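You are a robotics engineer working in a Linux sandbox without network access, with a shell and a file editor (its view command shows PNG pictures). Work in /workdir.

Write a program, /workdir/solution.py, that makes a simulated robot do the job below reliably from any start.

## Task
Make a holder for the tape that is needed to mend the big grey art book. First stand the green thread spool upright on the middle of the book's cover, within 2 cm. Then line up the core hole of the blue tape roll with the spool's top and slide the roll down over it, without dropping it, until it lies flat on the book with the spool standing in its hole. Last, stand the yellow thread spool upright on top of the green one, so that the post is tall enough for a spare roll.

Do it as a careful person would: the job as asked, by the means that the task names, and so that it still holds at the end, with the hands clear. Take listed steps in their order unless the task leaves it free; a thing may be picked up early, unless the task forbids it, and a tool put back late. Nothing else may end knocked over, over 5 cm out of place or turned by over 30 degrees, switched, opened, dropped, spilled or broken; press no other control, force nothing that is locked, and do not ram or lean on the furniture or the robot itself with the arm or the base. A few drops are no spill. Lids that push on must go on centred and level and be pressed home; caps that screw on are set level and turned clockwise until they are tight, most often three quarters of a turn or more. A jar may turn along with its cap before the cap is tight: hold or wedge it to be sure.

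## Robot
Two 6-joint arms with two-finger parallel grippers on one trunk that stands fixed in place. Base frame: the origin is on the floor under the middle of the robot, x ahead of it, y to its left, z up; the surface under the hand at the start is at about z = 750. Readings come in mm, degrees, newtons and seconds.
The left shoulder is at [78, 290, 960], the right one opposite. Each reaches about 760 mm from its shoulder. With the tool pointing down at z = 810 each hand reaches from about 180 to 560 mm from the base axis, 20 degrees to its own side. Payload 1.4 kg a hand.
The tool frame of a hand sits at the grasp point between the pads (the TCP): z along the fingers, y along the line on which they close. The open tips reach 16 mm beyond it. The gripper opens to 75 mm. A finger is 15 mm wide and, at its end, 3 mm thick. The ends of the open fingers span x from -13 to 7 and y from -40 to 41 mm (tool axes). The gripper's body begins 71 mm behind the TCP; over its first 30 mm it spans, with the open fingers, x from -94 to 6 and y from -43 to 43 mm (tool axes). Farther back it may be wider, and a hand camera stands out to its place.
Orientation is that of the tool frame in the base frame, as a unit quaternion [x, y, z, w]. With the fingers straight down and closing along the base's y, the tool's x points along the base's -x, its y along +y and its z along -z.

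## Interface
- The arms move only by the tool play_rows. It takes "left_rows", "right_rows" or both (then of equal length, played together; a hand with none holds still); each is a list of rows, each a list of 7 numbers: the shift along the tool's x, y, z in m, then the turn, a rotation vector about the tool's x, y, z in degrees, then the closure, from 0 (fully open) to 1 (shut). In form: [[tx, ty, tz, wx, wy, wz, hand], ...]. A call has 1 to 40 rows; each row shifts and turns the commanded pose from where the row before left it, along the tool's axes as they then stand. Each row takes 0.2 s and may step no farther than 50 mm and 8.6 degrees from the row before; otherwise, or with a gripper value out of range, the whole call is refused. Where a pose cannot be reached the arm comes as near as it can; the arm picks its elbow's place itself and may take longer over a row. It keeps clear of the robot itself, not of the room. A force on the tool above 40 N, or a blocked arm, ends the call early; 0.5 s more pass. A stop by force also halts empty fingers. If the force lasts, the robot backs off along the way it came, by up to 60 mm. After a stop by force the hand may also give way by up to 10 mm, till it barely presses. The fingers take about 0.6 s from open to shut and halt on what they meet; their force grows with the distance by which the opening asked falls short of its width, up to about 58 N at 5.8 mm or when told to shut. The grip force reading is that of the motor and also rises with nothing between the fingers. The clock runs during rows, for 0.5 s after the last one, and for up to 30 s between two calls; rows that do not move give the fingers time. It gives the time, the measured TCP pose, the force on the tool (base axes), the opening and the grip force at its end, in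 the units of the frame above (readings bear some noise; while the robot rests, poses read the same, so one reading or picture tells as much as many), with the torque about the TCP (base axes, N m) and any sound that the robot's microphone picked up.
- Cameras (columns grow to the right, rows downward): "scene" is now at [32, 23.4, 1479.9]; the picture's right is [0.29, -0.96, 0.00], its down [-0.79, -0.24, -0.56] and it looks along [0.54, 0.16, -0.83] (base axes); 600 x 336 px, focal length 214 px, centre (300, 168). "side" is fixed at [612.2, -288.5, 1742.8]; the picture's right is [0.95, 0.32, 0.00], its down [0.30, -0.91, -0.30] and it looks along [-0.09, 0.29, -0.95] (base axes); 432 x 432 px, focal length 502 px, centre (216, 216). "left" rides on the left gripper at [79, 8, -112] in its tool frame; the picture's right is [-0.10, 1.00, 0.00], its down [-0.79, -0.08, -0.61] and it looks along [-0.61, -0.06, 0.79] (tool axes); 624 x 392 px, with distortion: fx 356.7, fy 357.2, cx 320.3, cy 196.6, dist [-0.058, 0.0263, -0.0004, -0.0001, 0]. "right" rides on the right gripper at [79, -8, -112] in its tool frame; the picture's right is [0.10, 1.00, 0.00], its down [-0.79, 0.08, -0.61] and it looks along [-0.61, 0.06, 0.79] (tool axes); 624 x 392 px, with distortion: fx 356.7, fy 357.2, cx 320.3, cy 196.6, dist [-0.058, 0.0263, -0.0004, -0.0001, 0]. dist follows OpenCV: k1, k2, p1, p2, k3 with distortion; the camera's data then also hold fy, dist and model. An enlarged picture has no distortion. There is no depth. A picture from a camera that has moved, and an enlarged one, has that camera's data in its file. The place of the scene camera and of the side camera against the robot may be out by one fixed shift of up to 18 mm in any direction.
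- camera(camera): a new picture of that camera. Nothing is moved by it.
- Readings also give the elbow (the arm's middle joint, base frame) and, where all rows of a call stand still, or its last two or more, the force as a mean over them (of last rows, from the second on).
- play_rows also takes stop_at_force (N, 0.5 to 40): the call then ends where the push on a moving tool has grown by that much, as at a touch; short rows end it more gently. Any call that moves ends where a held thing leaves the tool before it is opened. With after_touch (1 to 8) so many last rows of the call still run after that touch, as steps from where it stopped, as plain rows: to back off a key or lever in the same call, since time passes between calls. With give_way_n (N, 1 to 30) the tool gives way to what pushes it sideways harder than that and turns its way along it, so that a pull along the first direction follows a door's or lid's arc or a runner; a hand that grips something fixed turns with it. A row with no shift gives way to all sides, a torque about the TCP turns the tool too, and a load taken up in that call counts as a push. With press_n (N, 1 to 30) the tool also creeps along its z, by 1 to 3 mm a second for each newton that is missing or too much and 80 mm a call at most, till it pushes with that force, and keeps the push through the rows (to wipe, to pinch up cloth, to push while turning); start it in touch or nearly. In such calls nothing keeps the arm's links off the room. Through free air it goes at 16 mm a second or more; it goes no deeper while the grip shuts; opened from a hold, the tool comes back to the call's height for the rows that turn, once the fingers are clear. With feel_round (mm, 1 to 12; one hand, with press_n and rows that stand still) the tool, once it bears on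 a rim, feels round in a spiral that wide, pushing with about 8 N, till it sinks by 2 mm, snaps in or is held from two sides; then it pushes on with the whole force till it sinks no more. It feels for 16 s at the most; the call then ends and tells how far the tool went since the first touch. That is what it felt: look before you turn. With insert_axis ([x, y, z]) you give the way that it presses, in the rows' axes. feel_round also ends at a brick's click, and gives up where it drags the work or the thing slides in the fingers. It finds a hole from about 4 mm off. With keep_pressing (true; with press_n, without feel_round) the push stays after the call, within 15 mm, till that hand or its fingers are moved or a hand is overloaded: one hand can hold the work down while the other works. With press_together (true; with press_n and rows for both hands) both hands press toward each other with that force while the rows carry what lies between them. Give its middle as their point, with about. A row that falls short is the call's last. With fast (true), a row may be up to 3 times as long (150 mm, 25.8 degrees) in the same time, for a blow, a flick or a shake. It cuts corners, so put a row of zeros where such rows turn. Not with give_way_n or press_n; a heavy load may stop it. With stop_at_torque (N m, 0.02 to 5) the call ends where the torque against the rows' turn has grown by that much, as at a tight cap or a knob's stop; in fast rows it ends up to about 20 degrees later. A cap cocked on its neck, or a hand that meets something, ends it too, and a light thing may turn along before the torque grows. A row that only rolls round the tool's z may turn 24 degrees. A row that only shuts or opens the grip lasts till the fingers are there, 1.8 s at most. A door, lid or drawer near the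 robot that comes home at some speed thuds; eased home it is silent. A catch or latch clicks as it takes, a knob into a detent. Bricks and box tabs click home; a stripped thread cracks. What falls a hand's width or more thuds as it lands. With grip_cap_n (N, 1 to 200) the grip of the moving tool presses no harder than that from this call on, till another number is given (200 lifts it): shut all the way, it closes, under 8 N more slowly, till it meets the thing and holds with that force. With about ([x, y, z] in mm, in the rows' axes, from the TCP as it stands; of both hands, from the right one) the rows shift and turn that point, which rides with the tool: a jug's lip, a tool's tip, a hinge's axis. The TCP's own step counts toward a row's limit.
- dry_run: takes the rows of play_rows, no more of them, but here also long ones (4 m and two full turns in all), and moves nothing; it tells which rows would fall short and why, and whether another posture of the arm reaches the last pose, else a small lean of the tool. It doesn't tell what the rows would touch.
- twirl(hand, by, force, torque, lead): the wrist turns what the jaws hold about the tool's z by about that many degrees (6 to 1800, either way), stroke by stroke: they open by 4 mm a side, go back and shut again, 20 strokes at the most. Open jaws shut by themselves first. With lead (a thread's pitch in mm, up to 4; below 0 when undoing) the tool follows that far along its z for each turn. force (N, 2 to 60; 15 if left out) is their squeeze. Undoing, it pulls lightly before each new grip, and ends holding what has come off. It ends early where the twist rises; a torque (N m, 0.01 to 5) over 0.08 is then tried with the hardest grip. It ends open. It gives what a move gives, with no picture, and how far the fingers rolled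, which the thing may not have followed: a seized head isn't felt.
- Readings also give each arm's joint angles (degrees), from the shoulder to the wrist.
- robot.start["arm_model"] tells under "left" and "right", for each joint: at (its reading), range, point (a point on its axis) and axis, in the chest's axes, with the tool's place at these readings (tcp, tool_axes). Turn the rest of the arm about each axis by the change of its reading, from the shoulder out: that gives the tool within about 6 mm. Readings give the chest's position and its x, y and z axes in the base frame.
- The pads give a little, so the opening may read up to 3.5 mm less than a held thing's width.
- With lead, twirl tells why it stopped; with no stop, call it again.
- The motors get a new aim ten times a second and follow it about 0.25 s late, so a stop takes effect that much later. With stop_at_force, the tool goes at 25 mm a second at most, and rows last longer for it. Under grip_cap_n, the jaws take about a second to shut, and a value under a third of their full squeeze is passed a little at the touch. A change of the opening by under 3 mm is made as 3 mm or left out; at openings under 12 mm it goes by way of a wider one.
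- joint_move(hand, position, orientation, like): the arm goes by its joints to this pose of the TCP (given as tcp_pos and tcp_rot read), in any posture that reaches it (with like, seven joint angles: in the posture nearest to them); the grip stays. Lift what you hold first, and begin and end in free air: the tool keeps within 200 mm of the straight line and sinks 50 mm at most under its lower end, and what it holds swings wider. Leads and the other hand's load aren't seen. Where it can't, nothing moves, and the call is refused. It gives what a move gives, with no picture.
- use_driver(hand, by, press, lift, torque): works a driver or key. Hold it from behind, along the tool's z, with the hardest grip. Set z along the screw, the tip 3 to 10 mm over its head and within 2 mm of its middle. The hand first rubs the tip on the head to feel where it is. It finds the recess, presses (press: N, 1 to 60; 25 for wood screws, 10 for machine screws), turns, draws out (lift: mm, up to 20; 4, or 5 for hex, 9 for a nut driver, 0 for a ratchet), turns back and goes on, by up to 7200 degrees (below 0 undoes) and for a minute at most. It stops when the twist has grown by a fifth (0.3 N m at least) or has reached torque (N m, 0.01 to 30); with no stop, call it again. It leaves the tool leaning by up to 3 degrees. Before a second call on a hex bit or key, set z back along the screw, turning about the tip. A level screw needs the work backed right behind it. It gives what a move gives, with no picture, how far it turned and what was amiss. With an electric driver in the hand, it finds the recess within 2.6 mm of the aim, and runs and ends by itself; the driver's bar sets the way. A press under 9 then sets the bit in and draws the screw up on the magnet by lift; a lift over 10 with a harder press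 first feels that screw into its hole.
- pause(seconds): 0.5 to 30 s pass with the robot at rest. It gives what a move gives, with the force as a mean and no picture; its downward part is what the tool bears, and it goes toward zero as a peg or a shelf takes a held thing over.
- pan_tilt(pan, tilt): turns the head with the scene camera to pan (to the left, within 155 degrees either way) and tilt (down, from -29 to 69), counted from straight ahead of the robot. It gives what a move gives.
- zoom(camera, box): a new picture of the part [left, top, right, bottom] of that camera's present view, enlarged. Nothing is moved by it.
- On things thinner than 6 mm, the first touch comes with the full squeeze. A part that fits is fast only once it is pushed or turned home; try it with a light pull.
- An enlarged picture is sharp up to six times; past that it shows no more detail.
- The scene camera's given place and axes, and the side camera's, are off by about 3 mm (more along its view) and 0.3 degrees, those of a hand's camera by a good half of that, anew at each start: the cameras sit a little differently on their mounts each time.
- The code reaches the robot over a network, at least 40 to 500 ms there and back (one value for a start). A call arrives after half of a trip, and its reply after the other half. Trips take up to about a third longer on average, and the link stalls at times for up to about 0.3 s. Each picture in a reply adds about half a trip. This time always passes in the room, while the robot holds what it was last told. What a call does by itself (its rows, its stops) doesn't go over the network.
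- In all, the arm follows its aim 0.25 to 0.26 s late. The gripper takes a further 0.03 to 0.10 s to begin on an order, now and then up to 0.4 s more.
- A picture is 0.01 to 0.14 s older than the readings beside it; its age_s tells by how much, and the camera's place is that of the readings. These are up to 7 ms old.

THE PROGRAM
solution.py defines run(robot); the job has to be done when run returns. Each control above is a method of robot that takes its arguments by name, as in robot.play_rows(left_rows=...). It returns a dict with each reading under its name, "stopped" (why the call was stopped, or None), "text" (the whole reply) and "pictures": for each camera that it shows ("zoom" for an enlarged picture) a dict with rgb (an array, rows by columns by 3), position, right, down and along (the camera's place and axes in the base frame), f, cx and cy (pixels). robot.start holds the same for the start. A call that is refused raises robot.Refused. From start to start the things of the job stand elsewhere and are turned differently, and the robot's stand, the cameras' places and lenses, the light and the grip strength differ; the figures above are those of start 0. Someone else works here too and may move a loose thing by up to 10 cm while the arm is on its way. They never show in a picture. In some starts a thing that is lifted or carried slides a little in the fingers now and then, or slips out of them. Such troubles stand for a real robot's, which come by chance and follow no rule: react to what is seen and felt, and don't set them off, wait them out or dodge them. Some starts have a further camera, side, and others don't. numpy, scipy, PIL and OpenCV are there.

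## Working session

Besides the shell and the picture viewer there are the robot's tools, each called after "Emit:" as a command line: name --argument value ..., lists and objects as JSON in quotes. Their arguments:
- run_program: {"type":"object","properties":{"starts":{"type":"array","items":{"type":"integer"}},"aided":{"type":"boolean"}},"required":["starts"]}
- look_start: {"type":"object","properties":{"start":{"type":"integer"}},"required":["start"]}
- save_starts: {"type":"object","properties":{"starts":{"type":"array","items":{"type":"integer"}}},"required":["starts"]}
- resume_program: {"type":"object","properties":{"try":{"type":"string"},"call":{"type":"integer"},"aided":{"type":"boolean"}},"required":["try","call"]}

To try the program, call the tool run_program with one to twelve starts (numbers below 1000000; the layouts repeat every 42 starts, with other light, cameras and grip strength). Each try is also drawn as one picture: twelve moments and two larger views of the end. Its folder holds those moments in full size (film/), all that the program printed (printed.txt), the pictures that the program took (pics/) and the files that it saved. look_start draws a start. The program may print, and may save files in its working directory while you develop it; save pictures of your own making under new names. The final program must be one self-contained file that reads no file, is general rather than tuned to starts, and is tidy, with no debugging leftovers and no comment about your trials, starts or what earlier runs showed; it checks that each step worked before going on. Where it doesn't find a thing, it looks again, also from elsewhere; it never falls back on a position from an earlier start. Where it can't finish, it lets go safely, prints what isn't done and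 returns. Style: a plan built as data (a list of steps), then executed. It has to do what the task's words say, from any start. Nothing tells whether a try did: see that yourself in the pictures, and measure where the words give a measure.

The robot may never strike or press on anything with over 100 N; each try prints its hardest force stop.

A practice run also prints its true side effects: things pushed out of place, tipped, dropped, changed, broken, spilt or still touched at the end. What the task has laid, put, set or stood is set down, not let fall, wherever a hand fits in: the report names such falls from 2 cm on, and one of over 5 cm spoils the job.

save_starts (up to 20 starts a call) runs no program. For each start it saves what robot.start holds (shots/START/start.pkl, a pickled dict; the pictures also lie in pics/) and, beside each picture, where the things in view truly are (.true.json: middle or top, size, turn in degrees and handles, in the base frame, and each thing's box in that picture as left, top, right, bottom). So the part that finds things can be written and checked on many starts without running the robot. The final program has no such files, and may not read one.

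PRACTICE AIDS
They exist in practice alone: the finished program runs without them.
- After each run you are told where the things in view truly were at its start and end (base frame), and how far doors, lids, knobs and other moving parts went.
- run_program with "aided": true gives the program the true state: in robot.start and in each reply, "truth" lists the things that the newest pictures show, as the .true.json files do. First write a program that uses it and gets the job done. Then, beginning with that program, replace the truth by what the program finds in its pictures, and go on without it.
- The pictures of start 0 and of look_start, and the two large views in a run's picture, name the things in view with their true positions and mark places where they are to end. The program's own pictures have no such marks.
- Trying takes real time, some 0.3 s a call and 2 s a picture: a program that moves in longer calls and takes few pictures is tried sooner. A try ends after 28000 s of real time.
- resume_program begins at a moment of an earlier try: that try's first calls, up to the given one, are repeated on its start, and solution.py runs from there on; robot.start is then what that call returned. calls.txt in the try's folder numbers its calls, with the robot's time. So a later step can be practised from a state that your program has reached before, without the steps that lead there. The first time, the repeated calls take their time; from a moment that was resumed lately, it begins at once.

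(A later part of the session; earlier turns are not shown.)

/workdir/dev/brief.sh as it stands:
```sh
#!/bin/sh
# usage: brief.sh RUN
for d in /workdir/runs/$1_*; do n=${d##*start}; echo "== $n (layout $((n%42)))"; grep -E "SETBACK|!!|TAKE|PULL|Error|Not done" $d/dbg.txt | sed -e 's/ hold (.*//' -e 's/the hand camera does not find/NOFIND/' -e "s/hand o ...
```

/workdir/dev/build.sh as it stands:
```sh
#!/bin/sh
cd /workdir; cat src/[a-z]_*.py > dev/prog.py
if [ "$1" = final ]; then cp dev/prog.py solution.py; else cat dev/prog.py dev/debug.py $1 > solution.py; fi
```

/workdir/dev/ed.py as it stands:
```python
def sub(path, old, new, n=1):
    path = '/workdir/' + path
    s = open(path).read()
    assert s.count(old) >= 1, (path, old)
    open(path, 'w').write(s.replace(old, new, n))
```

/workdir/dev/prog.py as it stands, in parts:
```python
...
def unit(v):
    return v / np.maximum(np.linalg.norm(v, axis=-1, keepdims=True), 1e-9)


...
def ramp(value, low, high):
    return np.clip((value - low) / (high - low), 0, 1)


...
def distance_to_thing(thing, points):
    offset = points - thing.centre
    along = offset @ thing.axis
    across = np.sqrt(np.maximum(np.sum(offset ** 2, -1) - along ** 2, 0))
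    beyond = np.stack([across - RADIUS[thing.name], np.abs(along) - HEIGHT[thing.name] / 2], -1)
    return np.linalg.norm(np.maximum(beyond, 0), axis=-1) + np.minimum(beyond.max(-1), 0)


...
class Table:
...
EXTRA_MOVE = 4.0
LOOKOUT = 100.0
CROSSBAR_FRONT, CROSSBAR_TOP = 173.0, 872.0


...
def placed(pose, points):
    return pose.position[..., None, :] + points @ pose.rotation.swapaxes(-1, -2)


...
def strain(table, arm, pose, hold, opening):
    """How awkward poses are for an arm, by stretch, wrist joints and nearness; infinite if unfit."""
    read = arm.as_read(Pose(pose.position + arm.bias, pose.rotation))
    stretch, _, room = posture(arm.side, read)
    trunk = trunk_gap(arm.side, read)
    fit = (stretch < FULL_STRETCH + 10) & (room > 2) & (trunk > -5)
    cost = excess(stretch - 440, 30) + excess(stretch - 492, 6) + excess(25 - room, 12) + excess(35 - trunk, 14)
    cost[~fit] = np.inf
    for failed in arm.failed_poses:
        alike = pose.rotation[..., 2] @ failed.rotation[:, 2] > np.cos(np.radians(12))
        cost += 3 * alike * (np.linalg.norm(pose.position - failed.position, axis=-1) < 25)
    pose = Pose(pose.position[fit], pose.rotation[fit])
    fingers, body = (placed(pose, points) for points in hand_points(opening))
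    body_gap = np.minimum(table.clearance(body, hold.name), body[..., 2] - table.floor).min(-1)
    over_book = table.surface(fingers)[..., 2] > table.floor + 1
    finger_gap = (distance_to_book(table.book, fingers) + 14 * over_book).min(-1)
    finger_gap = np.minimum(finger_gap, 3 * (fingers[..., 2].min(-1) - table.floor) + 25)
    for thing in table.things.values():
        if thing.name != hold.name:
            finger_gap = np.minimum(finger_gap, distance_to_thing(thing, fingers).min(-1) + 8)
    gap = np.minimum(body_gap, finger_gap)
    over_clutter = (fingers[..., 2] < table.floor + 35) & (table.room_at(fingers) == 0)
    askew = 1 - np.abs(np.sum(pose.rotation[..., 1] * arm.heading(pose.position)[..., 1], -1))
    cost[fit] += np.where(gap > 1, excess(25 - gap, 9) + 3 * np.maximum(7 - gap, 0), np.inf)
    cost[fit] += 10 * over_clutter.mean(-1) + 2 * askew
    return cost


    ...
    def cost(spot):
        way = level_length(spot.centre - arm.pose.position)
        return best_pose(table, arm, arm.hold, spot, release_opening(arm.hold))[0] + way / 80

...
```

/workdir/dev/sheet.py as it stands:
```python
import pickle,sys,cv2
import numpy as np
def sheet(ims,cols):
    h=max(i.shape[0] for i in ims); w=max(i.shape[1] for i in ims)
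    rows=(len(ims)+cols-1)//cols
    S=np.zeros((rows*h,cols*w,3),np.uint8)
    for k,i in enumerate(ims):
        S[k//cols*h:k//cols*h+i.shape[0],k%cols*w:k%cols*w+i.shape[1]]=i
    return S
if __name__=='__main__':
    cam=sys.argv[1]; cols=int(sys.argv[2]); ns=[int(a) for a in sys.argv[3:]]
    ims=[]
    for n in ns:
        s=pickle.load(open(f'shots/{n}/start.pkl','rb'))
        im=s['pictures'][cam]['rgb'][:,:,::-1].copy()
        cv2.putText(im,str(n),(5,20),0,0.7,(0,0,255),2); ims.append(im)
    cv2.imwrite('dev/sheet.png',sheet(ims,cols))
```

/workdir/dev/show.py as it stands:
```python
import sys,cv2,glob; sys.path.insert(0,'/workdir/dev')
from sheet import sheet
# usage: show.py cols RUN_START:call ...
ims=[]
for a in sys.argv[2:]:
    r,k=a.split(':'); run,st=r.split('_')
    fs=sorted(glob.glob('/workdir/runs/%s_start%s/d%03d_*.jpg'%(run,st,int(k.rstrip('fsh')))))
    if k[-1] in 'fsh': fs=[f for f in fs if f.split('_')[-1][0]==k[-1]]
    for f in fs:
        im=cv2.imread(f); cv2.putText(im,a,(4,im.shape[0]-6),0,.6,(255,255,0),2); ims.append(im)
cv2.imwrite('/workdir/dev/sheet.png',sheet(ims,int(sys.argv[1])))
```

Emit:
run_program --starts '[480,522,648,690,732,774,667,709,651,653,675,660]'

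```text
start 480: the program ran to its end; ended at 179 s after 133 calls; force stops 0; side effects: none; picture: runs/039_start480/film.png
truly, at the start (base frame, mm): thread spool middle [380.0, -136.0, 777.0], turned 74.0 degrees; art book middle [573.0, -16.0, 768.0], turned 50.0 degrees; masking tape middle [472.0, -363.0, 762.0], turned -50.0 degrees; thread spool middle [306.0, -146.0, 777.0], turned -170.0 degrees
truly, at the end (base frame, mm): thread spool middle [577.0, -17.0, 813.0], turned 52.0 degrees; art book middle [573.0, -16.0, 768.0], turned 50.0 degrees; masking tape middle [584.0, -25.0, 798.0], turned -15.0 degrees; thread spool middle [572.0, -15.0, 867.0], turned -112.0 degrees; drawing folder middle [279.0, -718.0, 766.0], turned 137.0 degrees; sketchbook middle [124.0, -746.0, 761.0], turned 137.0 degrees; sketchbook middle [141.0, -750.0, 755.0], turned 132.0 degrees
truly, parts that move: table easel drawer slides from 0 (shut) to 150 (open) mm: 0 at the start, 0 to 0 on the way, 0 at the end; paint dryer power switch turns from 0 (shut) to 50 (open) degrees: -0 at the start, -0 to -0 on the way, -0 at the end
The tape holder stands.

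start 522: the program ran to its end; ended at 154 s after 103 calls; force stops 0; side effects: none; picture: runs/039_start522/film.png
truly, at the start (base frame, mm): thread spool middle [380.0, -136.0, 777.0], turned 74.0 degrees; art book middle [573.0, -16.0, 768.0], turned 50.0 degrees; masking tape middle [472.0, -363.0, 762.0], turned -50.0 degrees; thread spool middle [306.0, -146.0, 777.0], turned -170.0 degrees; flower study middle [786.0, -320.0, 969.0], turned -135.0 degrees
truly, at the end (base frame, mm): thread spool middle [577.0, -16.0, 813.0], turned 53.0 degrees; art book middle [573.0, -16.0, 768.0], turned 50.0 degrees; masking tape middle [582.0, -23.0, 798.0], turned -26.0 degrees; thread spool middle [573.0, -13.0, 867.0], turned -134.0 degrees; drawing folder middle [279.0, -718.0, 766.0], turned 137.0 degrees; sketchbook middle [124.0, -746.0, 761.0], turned 137.0 degrees; sketchbook middle [141.0, -750.0, 755.0], turned 132.0 degrees
truly, parts that move: table easel drawer slides from 0 (shut) to 150 (open) mm: 0 at the start, 0 to 0 on the way, 0 at the end; paint dryer power switch turns from 0 (shut) to 50 (open) degrees: -0 at the start, -0 to -0 on the way, -0 at the end
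The tape holder stands.

start 648: the program ran to its end; ended at 178 s after 116 calls; force stops 0; side effects: none; picture: runs/039_start648/film.png
truly, at the start (base frame, mm): thread spool middle [380.0, -136.0, 777.0], turned 74.0 degrees; art book middle [573.0, -16.0, 768.0], turned 50.0 degrees; masking tape middle [472.0, -363.0, 762.0], turned -50.0 degrees; thread spool middle [306.0, -146.0, 777.0], turned -170.0 degrees
truly, at the end (base frame, mm): thread spool middle [576.0, -12.0, 813.0], turned 53.0 degrees; art book middle [573.0, -16.0, 768.0], turned 50.0 degrees; masking tape middle [571.0, -4.0, 798.0], turned 14.0 degrees; thread spool middle [572.0, -8.0, 867.0], turned -134.0 degrees; drawing folder middle [279.0, -718.0, 766.0], turned 137.0 degrees; sketchbook middle [124.0, -746.0, 761.0], turned 137.0 degrees; sketchbook middle [141.0, -750.0, 755.0], turned 132.0 degrees
truly, parts that move: table easel drawer slides from 0 (shut) to 150 (open) mm: 0 at the start, 0 to 0 on the way, 0 at the end; paint dryer power switch turns from 0 (shut) to 50 (open) degrees: -0 at the start, -0 to -0 on the way, -0 at the end
The tape holder stands.

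start 690: the program ran to its end; ended at 179 s after 150 calls; force stops 0; side effects: none; picture: runs/039_start690/film.png
truly, at the start (base frame, mm): thread spool middle [380.0, -136.0, 777.0], turned 74.0 degrees; art book middle [573.0, -16.0, 768.0], turned 50.0 degrees; masking tape middle [472.0, -363.0, 762.0], turned -50.0 degrees; thread spool middle [306.0, -146.0, 777.0], turned -170.0 degrees; flower study middle [786.0, -320.0, 969.0], turned -135.0 degrees
truly, at the end (base frame, mm): thread spool middle [576.0, -14.0, 813.0], turned 124.0 degrees; art book middle [573.0, -16.0, 768.0], turned 50.0 degrees; masking tape middle [579.0, -22.0, 798.0], turned -41.0 degrees; thread spool middle [571.0, -11.0, 867.0], turned -131.0 degrees; drawing folder middle [279.0, -718.0, 766.0], turned 137.0 degrees; sketchbook middle [124.0, -746.0, 761.0], turned 137.0 degrees; sketchbook middle [141.0, -750.0, 755.0], turned 132.0 degrees
truly, parts that move: table easel drawer slides from 0 (shut) to 150 (open) mm: 0 at the start, 0 to 0 on the way, 0 at the end; paint dryer power switch turns from 0 (shut) to 50 (open) degrees: -0 at the start, -0 to -0 on the way, -0 at the end
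The tape holder stands.

start 732: the program ran to its end; ended at 124 s after 108 calls; force stops 0; side effects: none; picture: runs/039_start732/film.png
truly, at the start (base frame, mm): thread spool middle [380.0, -136.0, 777.0], turned 74.0 degrees; art book middle [573.0, -16.0, 768.0], turned 50.0 degrees; masking tape middle [472.0, -363.0, 762.0], turned -50.0 degrees; thread spool middle [306.0, -146.0, 777.0], turned -170.0 degrees
truly, at the end (base frame, mm): thread spool middle [578.0, -17.0, 813.0], turned 54.0 degrees; art book middle [573.0, -16.0, 768.0], turned 50.0 degrees; masking tape middle [586.0, -22.0, 798.0], turned -12.0 degrees; thread spool middle [577.0, -15.0, 867.0], turned -136.0 degrees; drawing folder middle [279.0, -718.0, 766.0], turned 137.0 degrees; sketchbook middle [124.0, -746.0, 761.0], turned 137.0 degrees; sketchbook middle [141.0, -750.0, 755.0], turned 132.0 degrees
truly, parts that move: table easel drawer slides from 0 (shut) to 150 (open) mm: 0 at the start, 0 to 0 on the way, 0 at the end; paint dryer power switch turns from 0 (shut) to 50 (open) degrees: -0 at the start, -0 to -0 on the way, -0 at the end
The tape holder stands.

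start 774: the program ran to its end; ended at 130 s after 118 calls; force stops 0; side effects: none; picture: runs/039_start774/film.png
truly, at the start (base frame, mm): thread spool middle [380.0, -136.0, 777.0], turned 74.0 degrees; art book middle [573.0, -16.0, 768.0], turned 50.0 degrees; masking tape middle [472.0, -363.0, 762.0], turned -50.0 degrees; thread spool middle [306.0, -146.0, 777.0], turned -170.0 degrees
truly, at the end (base frame, mm): thread spool middle [578.0, -16.0, 813.0], turned 65.0 degrees; art book middle [573.0, -16.0, 768.0], turned 50.0 degrees; masking tape middle [582.0, -24.0, 798.0], turned -12.0 degrees; thread spool middle [575.0, -17.0, 867.0], turned -138.0 degrees; drawing folder middle [279.0, -718.0, 766.0], turned 137.0 degrees; sketchbook middle [124.0, -746.0, 761.0], turned 137.0 degrees; sketchbook middle [141.0, -750.0, 755.0], turned 132.0 degrees
truly, parts that move: table easel drawer slides from 0 (shut) to 150 (open) mm: 0 at the start, 0 to 0 on the way, 0 at the end; paint dryer power switch turns from 0 (shut) to 50 (open) degrees: -0 at the start, -0 to -0 on the way, -0 at the end
The tape holder stands.

start 667: the program ran to its end; ended at 168 s after 142 calls; force stops 0; side effects: none; picture: runs/039_start667/film.png
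truly, at the start (base frame, mm): thread spool middle [331.0, -35.0, 777.0], turned 104.0 degrees; art book middle [607.0, -80.0, 768.0], turned 132.0 degrees; masking tape middle [469.0, -285.0, 762.0], turned -45.0 degrees; thread spool middle [316.0, -139.0, 777.0], turned -22.0 degrees
truly, at the end (base frame, mm): thread spool middle [600.0, -82.0, 813.0], turned 169.0 degrees; art book middle [607.0, -80.0, 768.0], turned 132.0 degrees; masking tape middle [606.0, -89.0, 798.0], turned -29.0 degrees; thread spool middle [596.0, -84.0, 867.0], turned -76.0 degrees; drawing folder middle [279.0, -718.0, 766.0], turned 137.0 degrees; sketchbook middle [124.0, -746.0, 761.0], turned 137.0 degrees; sketchbook middle [141.0, -750.0, 755.0], turned 132.0 degrees
truly, parts that move: table easel drawer slides from 0 (shut) to 150 (open) mm: 0 at the start, 0 to 0 on the way, 0 at the end; paint dryer power switch turns from 0 (shut) to 50 (open) degrees: -0 at the start, -0 to -0 on the way, -0 at the end
The tape holder stands.

start 709: the program ran to its end; ended at 118 s after 105 calls; force stops 0; side effects: none; picture: runs/039_start709/film.png
truly, at the start (base frame, mm): thread spool middle [331.0, -35.0, 777.0], turned 104.0 degrees; art book middle [607.0, -80.0, 768.0], turned 132.0 degrees; masking tape middle [469.0, -285.0, 762.0], turned -45.0 degrees; thread spool middle [316.0, -139.0, 777.0], turned -22.0 degrees
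truly, at the end (base frame, mm): thread spool middle [605.0, -71.0, 813.0], turned 64.0 degrees; art book middle [607.0, -80.0, 768.0], turned 132.0 degrees; masking tape middle [608.0, -79.0, 798.0], turned -47.0 degrees; thread spool middle [607.0, -71.0, 867.0], turned -73.0 degrees; drawing folder middle [279.0, -718.0, 766.0], turned 137.0 degrees; sketchbook middle [124.0, -746.0, 761.0], turned 137.0 degrees; sketchbook middle [141.0, -750.0, 755.0], turned 132.0 degrees
truly, parts that move: table easel drawer slides from 0 (shut) to 150 (open) mm: 0 at the start, 0 to 0 on the way, 0 at the end; paint dryer power switch turns from 0 (shut) to 50 (open) degrees: -0 at the start, -0 to -0 on the way, -0 at the end
The tape holder stands.

start 651: the program ran to its end; ended at 189 s after 160 calls; force stops 0; side effects: none; picture: runs/039_start651/film.png
truly, at the start (base frame, mm): thread spool middle [702.0, -23.0, 777.0], turned 158.0 degrees; art book middle [630.0, 181.0, 768.0], turned 0.0 degrees; masking tape middle [745.0, -192.0, 762.0], turned -150.0 degrees; thread spool middle [494.0, -114.0, 777.0], turned -92.0 degrees
truly, at the end (base frame, mm): thread spool middle [635.0, 181.0, 813.0], turned 149.0 degrees; art book middle [630.0, 181.0, 768.0], turned 0.0 degrees; masking tape middle [635.0, 172.0, 798.0], turned -103.0 degrees; thread spool middle [632.0, 181.0, 867.0], turned -64.0 degrees
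truly, parts that move: table easel drawer slides from 0 (shut) to 150 (open) mm: 0 at the start, 0 to 0 on the way, 0 at the end; paint dryer power switch turns from 0 (shut) to 50 (open) degrees: -0 at the start, -0 to -0 on the way, -0 at the end
The tape holder stands.

start 653: the program ran to its end; ended at 233 s after 181 calls; force stops 0; side effects: none; picture: runs/039_start653/film.png
truly, at the start (base frame, mm): thread spool middle [483.0, -97.0, 777.0], turned 88.0 degrees; art book middle [683.0, 96.0, 768.0], turned 98.0 degrees; masking tape middle [763.0, -229.0, 762.0], turned 21.0 degrees; thread spool middle [553.0, -263.0, 777.0], turned 59.0 degrees
truly, at the end (base frame, mm): thread spool middle [681.0, 85.0, 813.0], turned 118.0 degrees; art book middle [683.0, 96.0, 768.0], turned 98.0 degrees; masking tape middle [674.0, 80.0, 798.0], turned 58.0 degrees; thread spool middle [679.0, 84.0, 867.0], turned 121.0 degrees
truly, parts that move: table easel drawer slides from 0 (shut) to 150 (open) mm: 0 at the start, 0 to 0 on the way, 0 at the end; paint dryer power switch turns from 0 (shut) to 50 (open) degrees: -0 at the start, -0 to -0 on the way, -0 at the end
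The tape holder stands.

start 675: the program ran to its end; ended at 271 s after 178 calls; force stops 0; side effects: none; picture: runs/039_start675/film.png
truly, at the start (base frame, mm): thread spool middle [497.0, 13.0, 777.0], turned -31.0 degrees; art book middle [661.0, 191.0, 768.0], turned 92.0 degrees; masking tape middle [728.0, -123.0, 762.0], turned 33.0 degrees; thread spool middle [507.0, -93.0, 777.0], turned 72.0 degrees
truly, at the end (base frame, mm): thread spool middle [662.0, 197.0, 813.0], turned -73.0 degrees; art book middle [661.0, 191.0, 768.0], turned 92.0 degrees; masking tape middle [661.0, 189.0, 798.0], turned 96.0 degrees; thread spool middle [661.0, 196.0, 867.0], turned 81.0 degrees
truly, parts that move: table easel drawer slides from 0 (shut) to 150 (open) mm: 0 at the start, 0 to 0 on the way, 0 at the end
The tape holder stands.

start 660: the program ran to its end; ended at 263 s after 179 calls; force stops 0; side effects: none; picture: runs/039_start660/film.png
truly, at the start (base frame, mm): thread spool middle [518.0, -79.0, 777.0], turned 106.0 degrees; art book middle [645.0, 197.0, 768.0], turned -93.0 degrees; masking tape middle [663.0, -165.0, 762.0], turned -22.0 degrees; thread spool middle [483.0, -247.0, 777.0], turned 117.0 degrees
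truly, at the end (base frame, mm): thread spool middle [651.0, 200.0, 813.0], turned 120.0 degrees; art book middle [645.0, 197.0, 768.0], turned -93.0 degrees; masking tape middle [649.0, 210.0, 798.0], turned 52.0 degrees; thread spool middle [650.0, 195.0, 867.0], turned 177.0 degrees
truly, parts that move: table easel drawer slides from 0 (shut) to 150 (open) mm: 0 at the start, 0 to 0 on the way, 0 at the end; paint dryer power switch turns from 0 (shut) to 50 (open) degrees: -0 at the start, -0 to -0 on the way, -0 at the end
The tape holder stands.
```

```bash
cd /workdir; sh dev/brief.sh 039
```

```text
== 480 (layout 18)
#9 TAKE green right cost 1.0 pitch 45 yaw 22 d228
#40 TAKE tape right cost 1.3 pitch 41 yaw 4 d278
#47 SETBACK NOFIND the tape roll where it was
#54 TAKE tape right cost 1.6 pitch 41 yaw 3 d331
#87 TAKE yellow left cost 0.7 pitch 50 yaw -10 d336
#92 SETBACK the yellow spool has been moved
#99 TAKE yellow left cost 0.7 pitch 49 yaw -30 d345
== 522 (layout 18)
#9 TAKE green right cost 0.8 pitch 45 yaw 22 d221
#38 TAKE tape right cost 1.5 pitch 41 yaw 4 d282
#71 TAKE yellow left cost 0.5 pitch 49 yaw -9 d337
== 648 (layout 18)
#9 TAKE green right cost 0.7 pitch 41 yaw 23 d221
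#40 TAKE tape right cost 1.6 pitch 41 yaw -3 d274
#47 SETBACK the tape roll has been moved
#54 TAKE tape right cost 1.7 pitch 41 yaw -14 d244
#86 TAKE yellow left cost 0.5 pitch 49 yaw -8 d345
== 651 (layout 21)
#9 TAKE green right cost 15.1 pitch 56 yaw -4 d495
#16 SETBACK the green spool has been moved
#23 TAKE green left cost 4.5 pitch 54 yaw 21 d483
#52 PULL tape right cost 14.8 pitch 54 yaw 1 d483
#69 TAKE tape right cost 7.0 pitch 48 yaw 17 d458
#98 TAKE tape left cost 1.4 pitch 41 yaw -5 d369
#130 TAKE yellow left cost 0.4 pitch 49 yaw 4 d437
== 653 (layout 23)
#9 TAKE green left cost 2.5 pitch 54 yaw -6 d391
#39 PULL tape right cost 17.2 pitch 54 yaw -35 d480
#59 TAKE tape right cost 8.3 pitch 48 yaw -2 d463
#87 TAKE tape left cost 2.9 pitch 48 yaw 0 d415
#120 TAKE yellow right cost 6.9 pitch 42 yaw -4 d354
#148 TAKE yellow left cost 2.9 pitch 54 yaw -2 d314
== 660 (layout 30)
#9 TAKE green left cost 0.2 pitch 46 yaw -1 d440
#16 SETBACK NOFIND the green spool where it was
#23 TAKE green left cost 0.4 pitch 50 yaw 3 d396
#52 TAKE tape right cost 6.5 pitch 48 yaw 13 d449
#82 TAKE tape left cost 2.0 pitch 45 yaw 4 d359
#116 TAKE yellow right cost 5.2 pitch 41 yaw 3 d296
#149 TAKE yellow left cost 1.3 pitch 53 yaw -0 d300
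== 667 (layout 37)
#9 TAKE green right cost 0.3 pitch 41 yaw 14 d243
#17 SETBACK NOFIND the green spool where it was
#24 TAKE green right cost 0.6 pitch 45 yaw 31 d209
#29 SETBACK NOFIND the green spool where it was
#36 TAKE green right cost 1.2 pitch 45 yaw 51 d249
#41 SETBACK NOFIND the green spool where it was
#48 TAKE green left cost 3.6 pitch 53 yaw -33 d315
#76 TAKE tape right cost 1.3 pitch 41 yaw 4 d271
#112 TAKE yellow right cost 0.5 pitch 45 yaw 36 d184
== 675 (layout 3)
#9 TAKE green left cost 1.7 pitch 50 yaw 62 d440
#39 TAKE yellow right cost 0.6 pitch 41 yaw 4 d358
#69 PULL tape right cost 19.5 pitch 58 yaw 37 d478
#86 TAKE tape right cost 9.3 pitch 48 yaw -20 d464
#113 TAKE tape left cost 3.5 pitch 48 yaw -15 d467
#146 TAKE yellow left cost 1.4 pitch 53 yaw 24 d378
== 690 (layout 18)
#9 TAKE green right cost 0.9 pitch 41 yaw 22 d233
#16 SETBACK NOFIND the green spool where it was
#23 TAKE green left cost 0.5 pitch 45 yaw -24 d326
#53 TAKE green right cost 0.1 pitch 46 yaw 2 d427
#81 TAKE tape right cost 1.2 pitch 41 yaw 4 d267
#114 TAKE yellow left cost 0.3 pitch 45 yaw -9 d348
== 709 (layout 37)
#9 TAKE green right cost 0.3 pitch 46 yaw 14 d238
#40 TAKE tape right cost 1.4 pitch 41 yaw 3 d268
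#73 TAKE yellow right cost 0.9 pitch 49 yaw 36 d186
== 732 (layout 18)
#10 TAKE green right cost 0.9 pitch 45 yaw 24 d226
#43 TAKE tape right cost 1.5 pitch 41 yaw -5 d276
#76 TAKE yellow left cost 1.0 pitch 49 yaw -10 d348
== 774 (layout 18)
#9 TAKE green right cost 0.7 pitch 41 yaw 23 d223
#16 SETBACK NOFIND the green spool where it was
#23 TAKE green right cost 0.2 pitch 45 yaw 15 d233
#52 TAKE tape right cost 1.4 pitch 41 yaw -4 d272
#85 TAKE yellow left cost 0.6 pitch 50 yaw -8 d341
```

View /workdir/runs/039_start522/film.png

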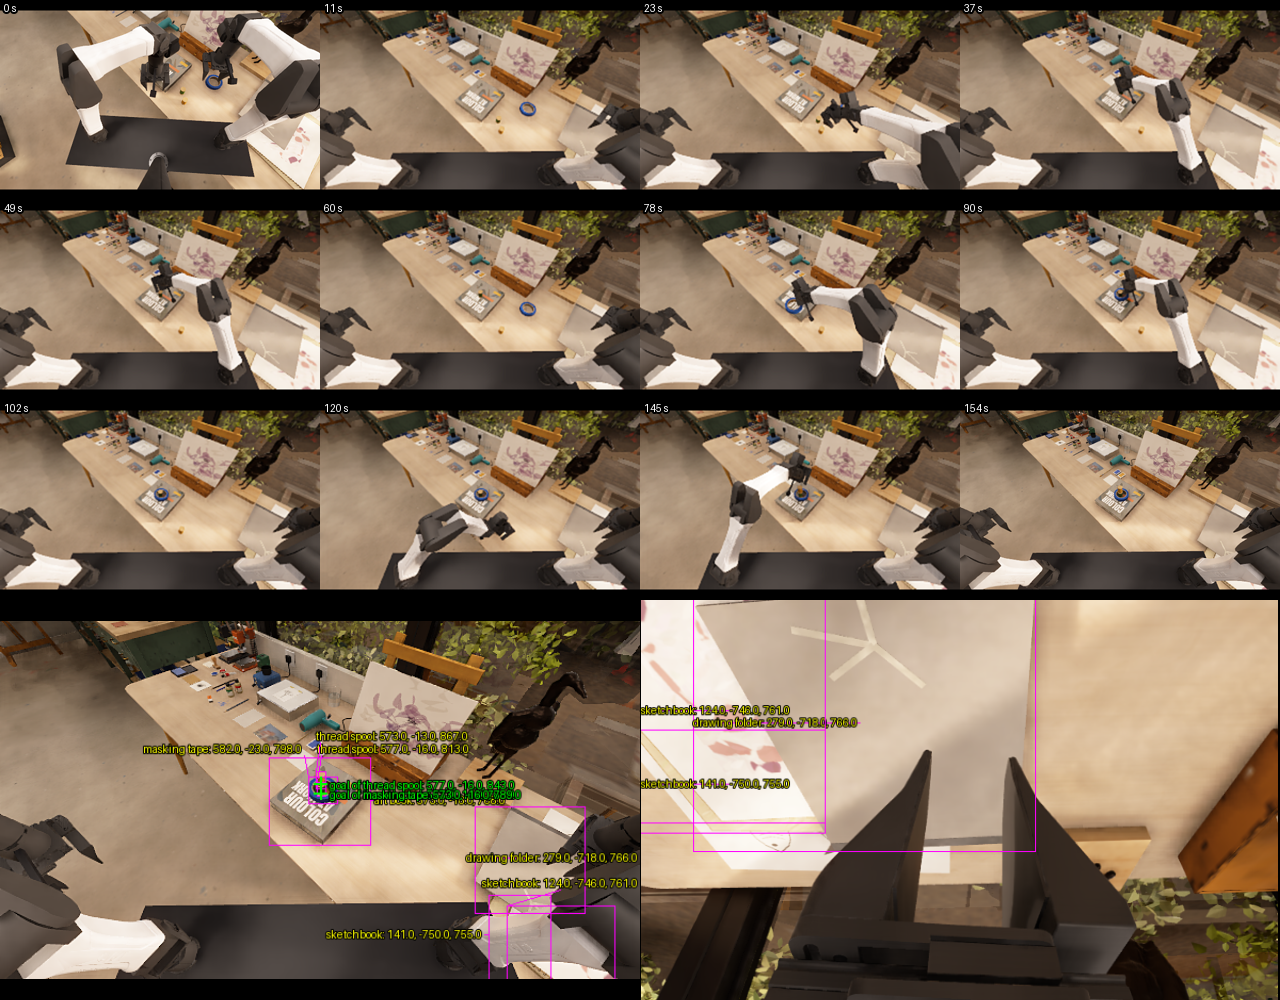

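```bash
cd /workdir; sed -n 1,60p runs/039_start667/dbg.txt | cut -c1-180; python3 dev/show.py 3 039_667:15 039_667:17 039_667:29 039_667:41 039_690:16 039_774:16
```

```text
   #1 l n26 at (199.3 517.9 995.7) lag (-2.1 -0.5 -4.3) d374 F (2.7 -1.6 -0.5) w75.0/0 
   #2 r n15 at (198.3 -519.0 1001.6) lag (-1.8 -0.9 1.6) d374 F (1.7 2.0 1.1) w75.0/0 
#9 SURVEY book (599.0 -71.4 784.2 132.0) green (-276.3 43.9 -8.9) yellow (-291.1 -60.6 -8.9) tape (-138.2 -206.6 -23.4)
#9 TAKE green right cost 0.3 pitch 41 yaw 14 d243 hold (4.3 0.0 -1.1)
   #10 r n2 at (198.1 -519.4 1001.6) lag (-1.5 -1.3 1.6) d374 F (-0.5 1.8 -0.1) w75.0/0 
   #11 r n19 at (288.0 -85.2 926.4) lag (-5.5 -0.9 -3.6) d286 F (-6.1 0.4 -1.6) w75.0/0 
   #12 r n4 at (293.7 -80.9 871.4) lag (1.6 -1.6 3.9) d247 F (-0.6 0.3 2.4) w75.0/0 
  book sides (0.9 0.4 1.0 0.9)
  #14 find green s0.35 {'standing_only': True} (322.9 -27.1 775.2)
  #14 find yellow s0.00 {'standing_only': True} None
  #14 find tape s0.00 {'standing_only': True} None
  #14 refresh False
  #15 see green s0.93 moved (1.4 -10.4 0.4) rel (59.2 8.7 -95.7) lean (-1.2 -0.1 -0.0)
   #16 r n4 at (319.5 -49.6 828.1) lag (0.8 0.3 2.9) d235 F (-2.1 0.7 3.1) w75.0/0 
#17 SETBACK the hand camera does not find the green spool where it was
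   #18 r n3 at (318.1 -51.4 860.4) lag (-1.5 -0.0 -4.8) d251 F (-0.5 -0.1 -3.2) w75.0/0 
   #19 r n22 at (200.7 -519.2 998.0) lag (-0.3 1.0 -2.0) d374 F (-2.4 0.1 -1.4) w75.0/0 
#24 SURVEY book (600.3 -71.4 783.1 131.7) green (-280.2 -19.4 -8.9) yellow (-292.0 -60.7 -8.9) tape (-138.9 -206.8 -23.1)
#24 TAKE green right cost 0.6 pitch 45 yaw 31 d209 hold (4.2 0.0 -1.4)
   #25 r n2 at (200.5 -519.5 998.0) lag (-0.2 0.7 -2.0) d374 F (-2.9 0.3 -2.7) w75.0/0 
   #26 r n20 at (301.7 -160.7 932.0) lag (-3.4 0.9 2.0) d270 F (-2.8 -0.0 0.9) w75.0/0 
   #27 r n4 at (305.8 -159.1 863.9) lag (0.9 0.2 1.4) d225 F (-0.5 -0.1 2.9) w75.0/0 
  book sides (1.0 1.0 0.9 1.0)
  #28 find tape s0.00 {'standing_only': True} None
  #28 refresh False
#29 SETBACK the hand camera does not find the green spool where it was
   #30 r n3 at (303.3 -159.8 898.7) lag (-1.6 0.9 -3.8) d250 F (0.7 -0.2 -2.6) w75.0/0 
   #31 r n20 at (200.1 -517.3 999.3) lag (-2.2 1.5 -0.7) d374 F (-4.0 0.2 -2.7) w75.0/0 
#36 SURVEY book (599.3 -71.4 784.0 131.9) green (-279.5 -19.3 -8.9) yellow (-291.3 -60.6 -8.9) tape (-138.3 -206.6 -23.3)
#36 TAKE green right cost 1.2 pitch 45 yaw 51 d249 hold (4.2 0.0 -1.4)
   #37 r n2 at (200.0 -517.4 999.4) lag (-2.2 1.4 -0.6) d374 F (-3.4 -0.4 -2.6) w75.0/0 
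   #38 r n22 at (323.9 -166.3 930.0) lag (-4.4 -0.7 0.0) d316 F (-3.5 0.6 -0.4) w75.0/0 
   #39 r n4 at (329.7 -165.6 868.4) lag (1.1 -2.6 4.9) d279 F (-0.0 0.4 0.7) w75.0/0 
  book sides (1.0 0.9 0.9 1.0)
  #40 find tape s0.00 {'standing_only': True} None
  #40 refresh False
#41 SETBACK the hand camera does not find the green spool where it was
   #42 r n3 at (326.6 -166.3 900.2) lag (-2.0 -1.9 -3.3) d300 F (1.9 -0.3 -2.9) w75.0/0 
   #43 r n22 at (202.0 -517.0 998.3) lag (-1.4 3.3 -1.7) d374 F (-5.2 0.9 -3.9) w75.0/0 
#48 SURVEY book (599.2 -71.4 784.0 132.0) green (-279.4 -19.4 -8.9) yellow (-291.3 -60.7 -8.9) tape (-138.3 -206.6 -23.4)
#48 TAKE green left cost 3.6 pitch 53 yaw -33 d315 hold (4.0 0.0 -2.0)
   #49 l n2 at (199.1 519.5 997.8) lag (-0.9 0.5 -2.2) d374 F (0.0 0.1 -0.9) w75.0/0 
   #50 l n24 at (317.7 -12.3 926.3) lag (-2.9 0.1 -3.7) d336 F (-5.5 -2.2 -1.1) w75.0/0 
   #51 l n4 at (320.3 -14.9 857.3) lag (0.8 0.5 5.3) d301 F (3.4 1.1 1.3) w75.0/0 
  book sides (0.6 0.9 0.9 1.0)
  #52 refresh False
  #53 see green s0.93 moved (11.1 2.7 -4.9) rel (69.2 -46.0 -87.1) lean (1.7 -2.0 -0.0)
   #54 l n5 at (330.5 -70.7 815.4) lag (-0.7 3.5 2.5) d318 F (-7.5 -3.3 1.7) w75.0/0 
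  #55 see green s1.00 moved (0.8 1.7 1.3) rel (21.5 -15.3 -43.9) lean (1.9 -1.6 -0.0)
   #56 l n4 at (327.7 -101.6 771.9) lag (-2.1 0.6 0.9) d334 F (-4.6 -0.6 2.2) w75.0/0 
  #57 see green s0.97 moved (1.0 -0.1 1.5) rel (-1.0 5.0 1.1) lean (3.0 -1.0 -0.0)
   #58 l n2 at (328.1 -102.7 772.1) lag (-1.0 0.4 1.1) d334 F (-3.3 -1.0 1.2) w29.8/54 
   #59 l n5 at (326.6 -99.3 812.5) lag (-4.7 1.0 -8.5) d338 F (1.7 0.6 -4.4) w29.8/53 
  #60 held green s0.68 rel (-4.7 2.1 1.3) tilt (1.1 -1.1) 
#60 PUT green (599.2 -71.4 811.0) bias (11.5 -7.2 -2.1) GOAL
   #61 l n12 at (613.8 -81.4 868.0) lag (-0.8 -1.8 7.0) d499 F (-10.2 0.4 0.4) w29.8/52 
   #62 l n1 at (613.9 -81.7 857.5) lag (-0.6 -2.0 9.8) d497 F (0.7 0.5 1.7) w29.8/53 
  book sides (0.8 0.9 0.9 0.4)
  #63 refresh False
  #64 held green s0.70 rel (-6.5 -2.1 0.8) tilt (0.3 0.6) 
```

View /workdir/dev/sheet.png

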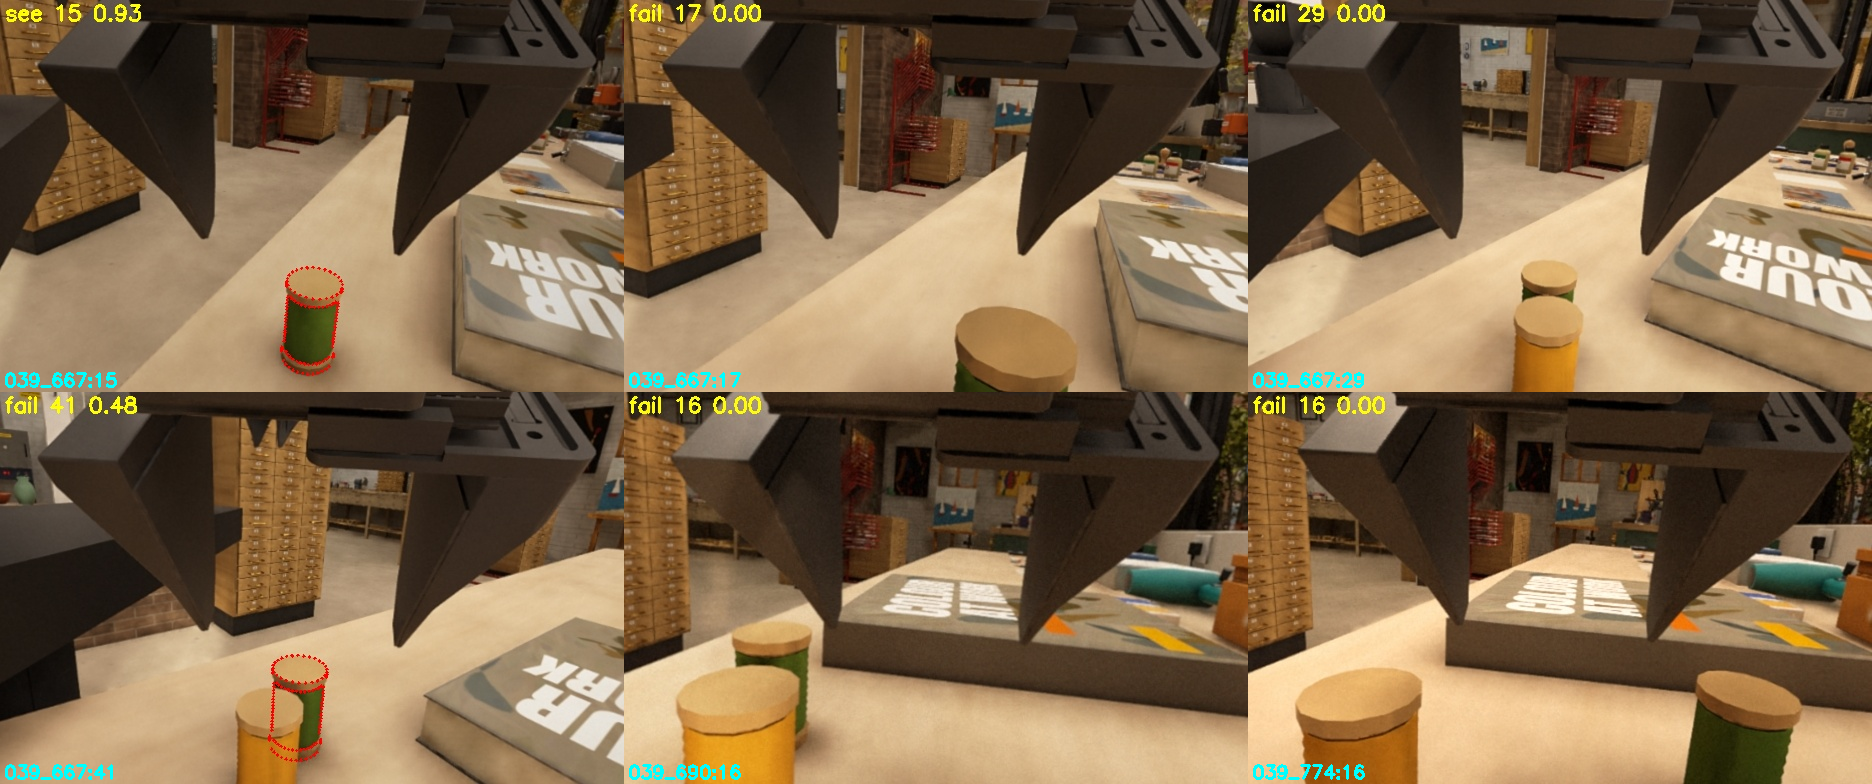

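```bash
cd /workdir/dev; python3 t4.py > o1.txt 2>&1; python3 - <<'EOF'
from ed import sub
sub('src/e_plan.py','''    for thing in table.things.values():
        if thing.name != hold.name:
            finger_gap = np.minimum(finger_gap, distance_to_thing(thing, fingers).min(-1) + 8)
''','''    sight = placed(pose, np.linspace(HAND_CAMERA, hold.centre + 35 * unit(HAND_CAMERA - hold.centre), 6))
    for thing in table.things.values():
        if thing.name != hold.name:
            finger_gap = np.minimum(finger_gap, distance_to_thing(thing, fingers).min(-1) + 8)
            cost[fit] += 3 * ramp(distance_to_thing(thing, sight).min(-1), 10, -4)
''')
sub('src/e_plan.py','''LOOKOUT = 100.0
''','''LOOKOUT = 100.0
HAND_CAMERA = np.array([79.0, 0.0, -112.0])
''')
sub('src/e_plan.py','''by stretch, wrist joints and nearness; infinite''','''by stretch, wrist joints, nearness and a blocked view; infinite''')
EOF
cd ..; sh dev/build.sh; cd dev; python3 t4.py > o2.txt 2>&1; diff <(sed 's/ [0-9]*s$//' o1.txt) <(sed 's/ [0-9]*s$//' o2.txt); awk 'length>120' prog.py
```

```text
(no output)
```

```bash
cd /workdir; head -3 dev/o2.txt; wc -l dev/o2.txt
```

```text
0 | gL c1 p49 d381 | tR c7 p45 d452> tL c2 p48 d312 | yL c1 p53 d408 1s
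1 | gL c2 p53 d462 | tHR c14 p50 d491> tR c6 p45 d452> tL c2 p45 d353 | yR c5 p41 d308> yL c1 p49 d297 5s
2 | gL c1 p49 d455 | tR c14 p51 d501> tL c2 p41 d399 | yR c4 p41 d439> yL c0 p49 d296 4s
42 dev/o2.txt
```

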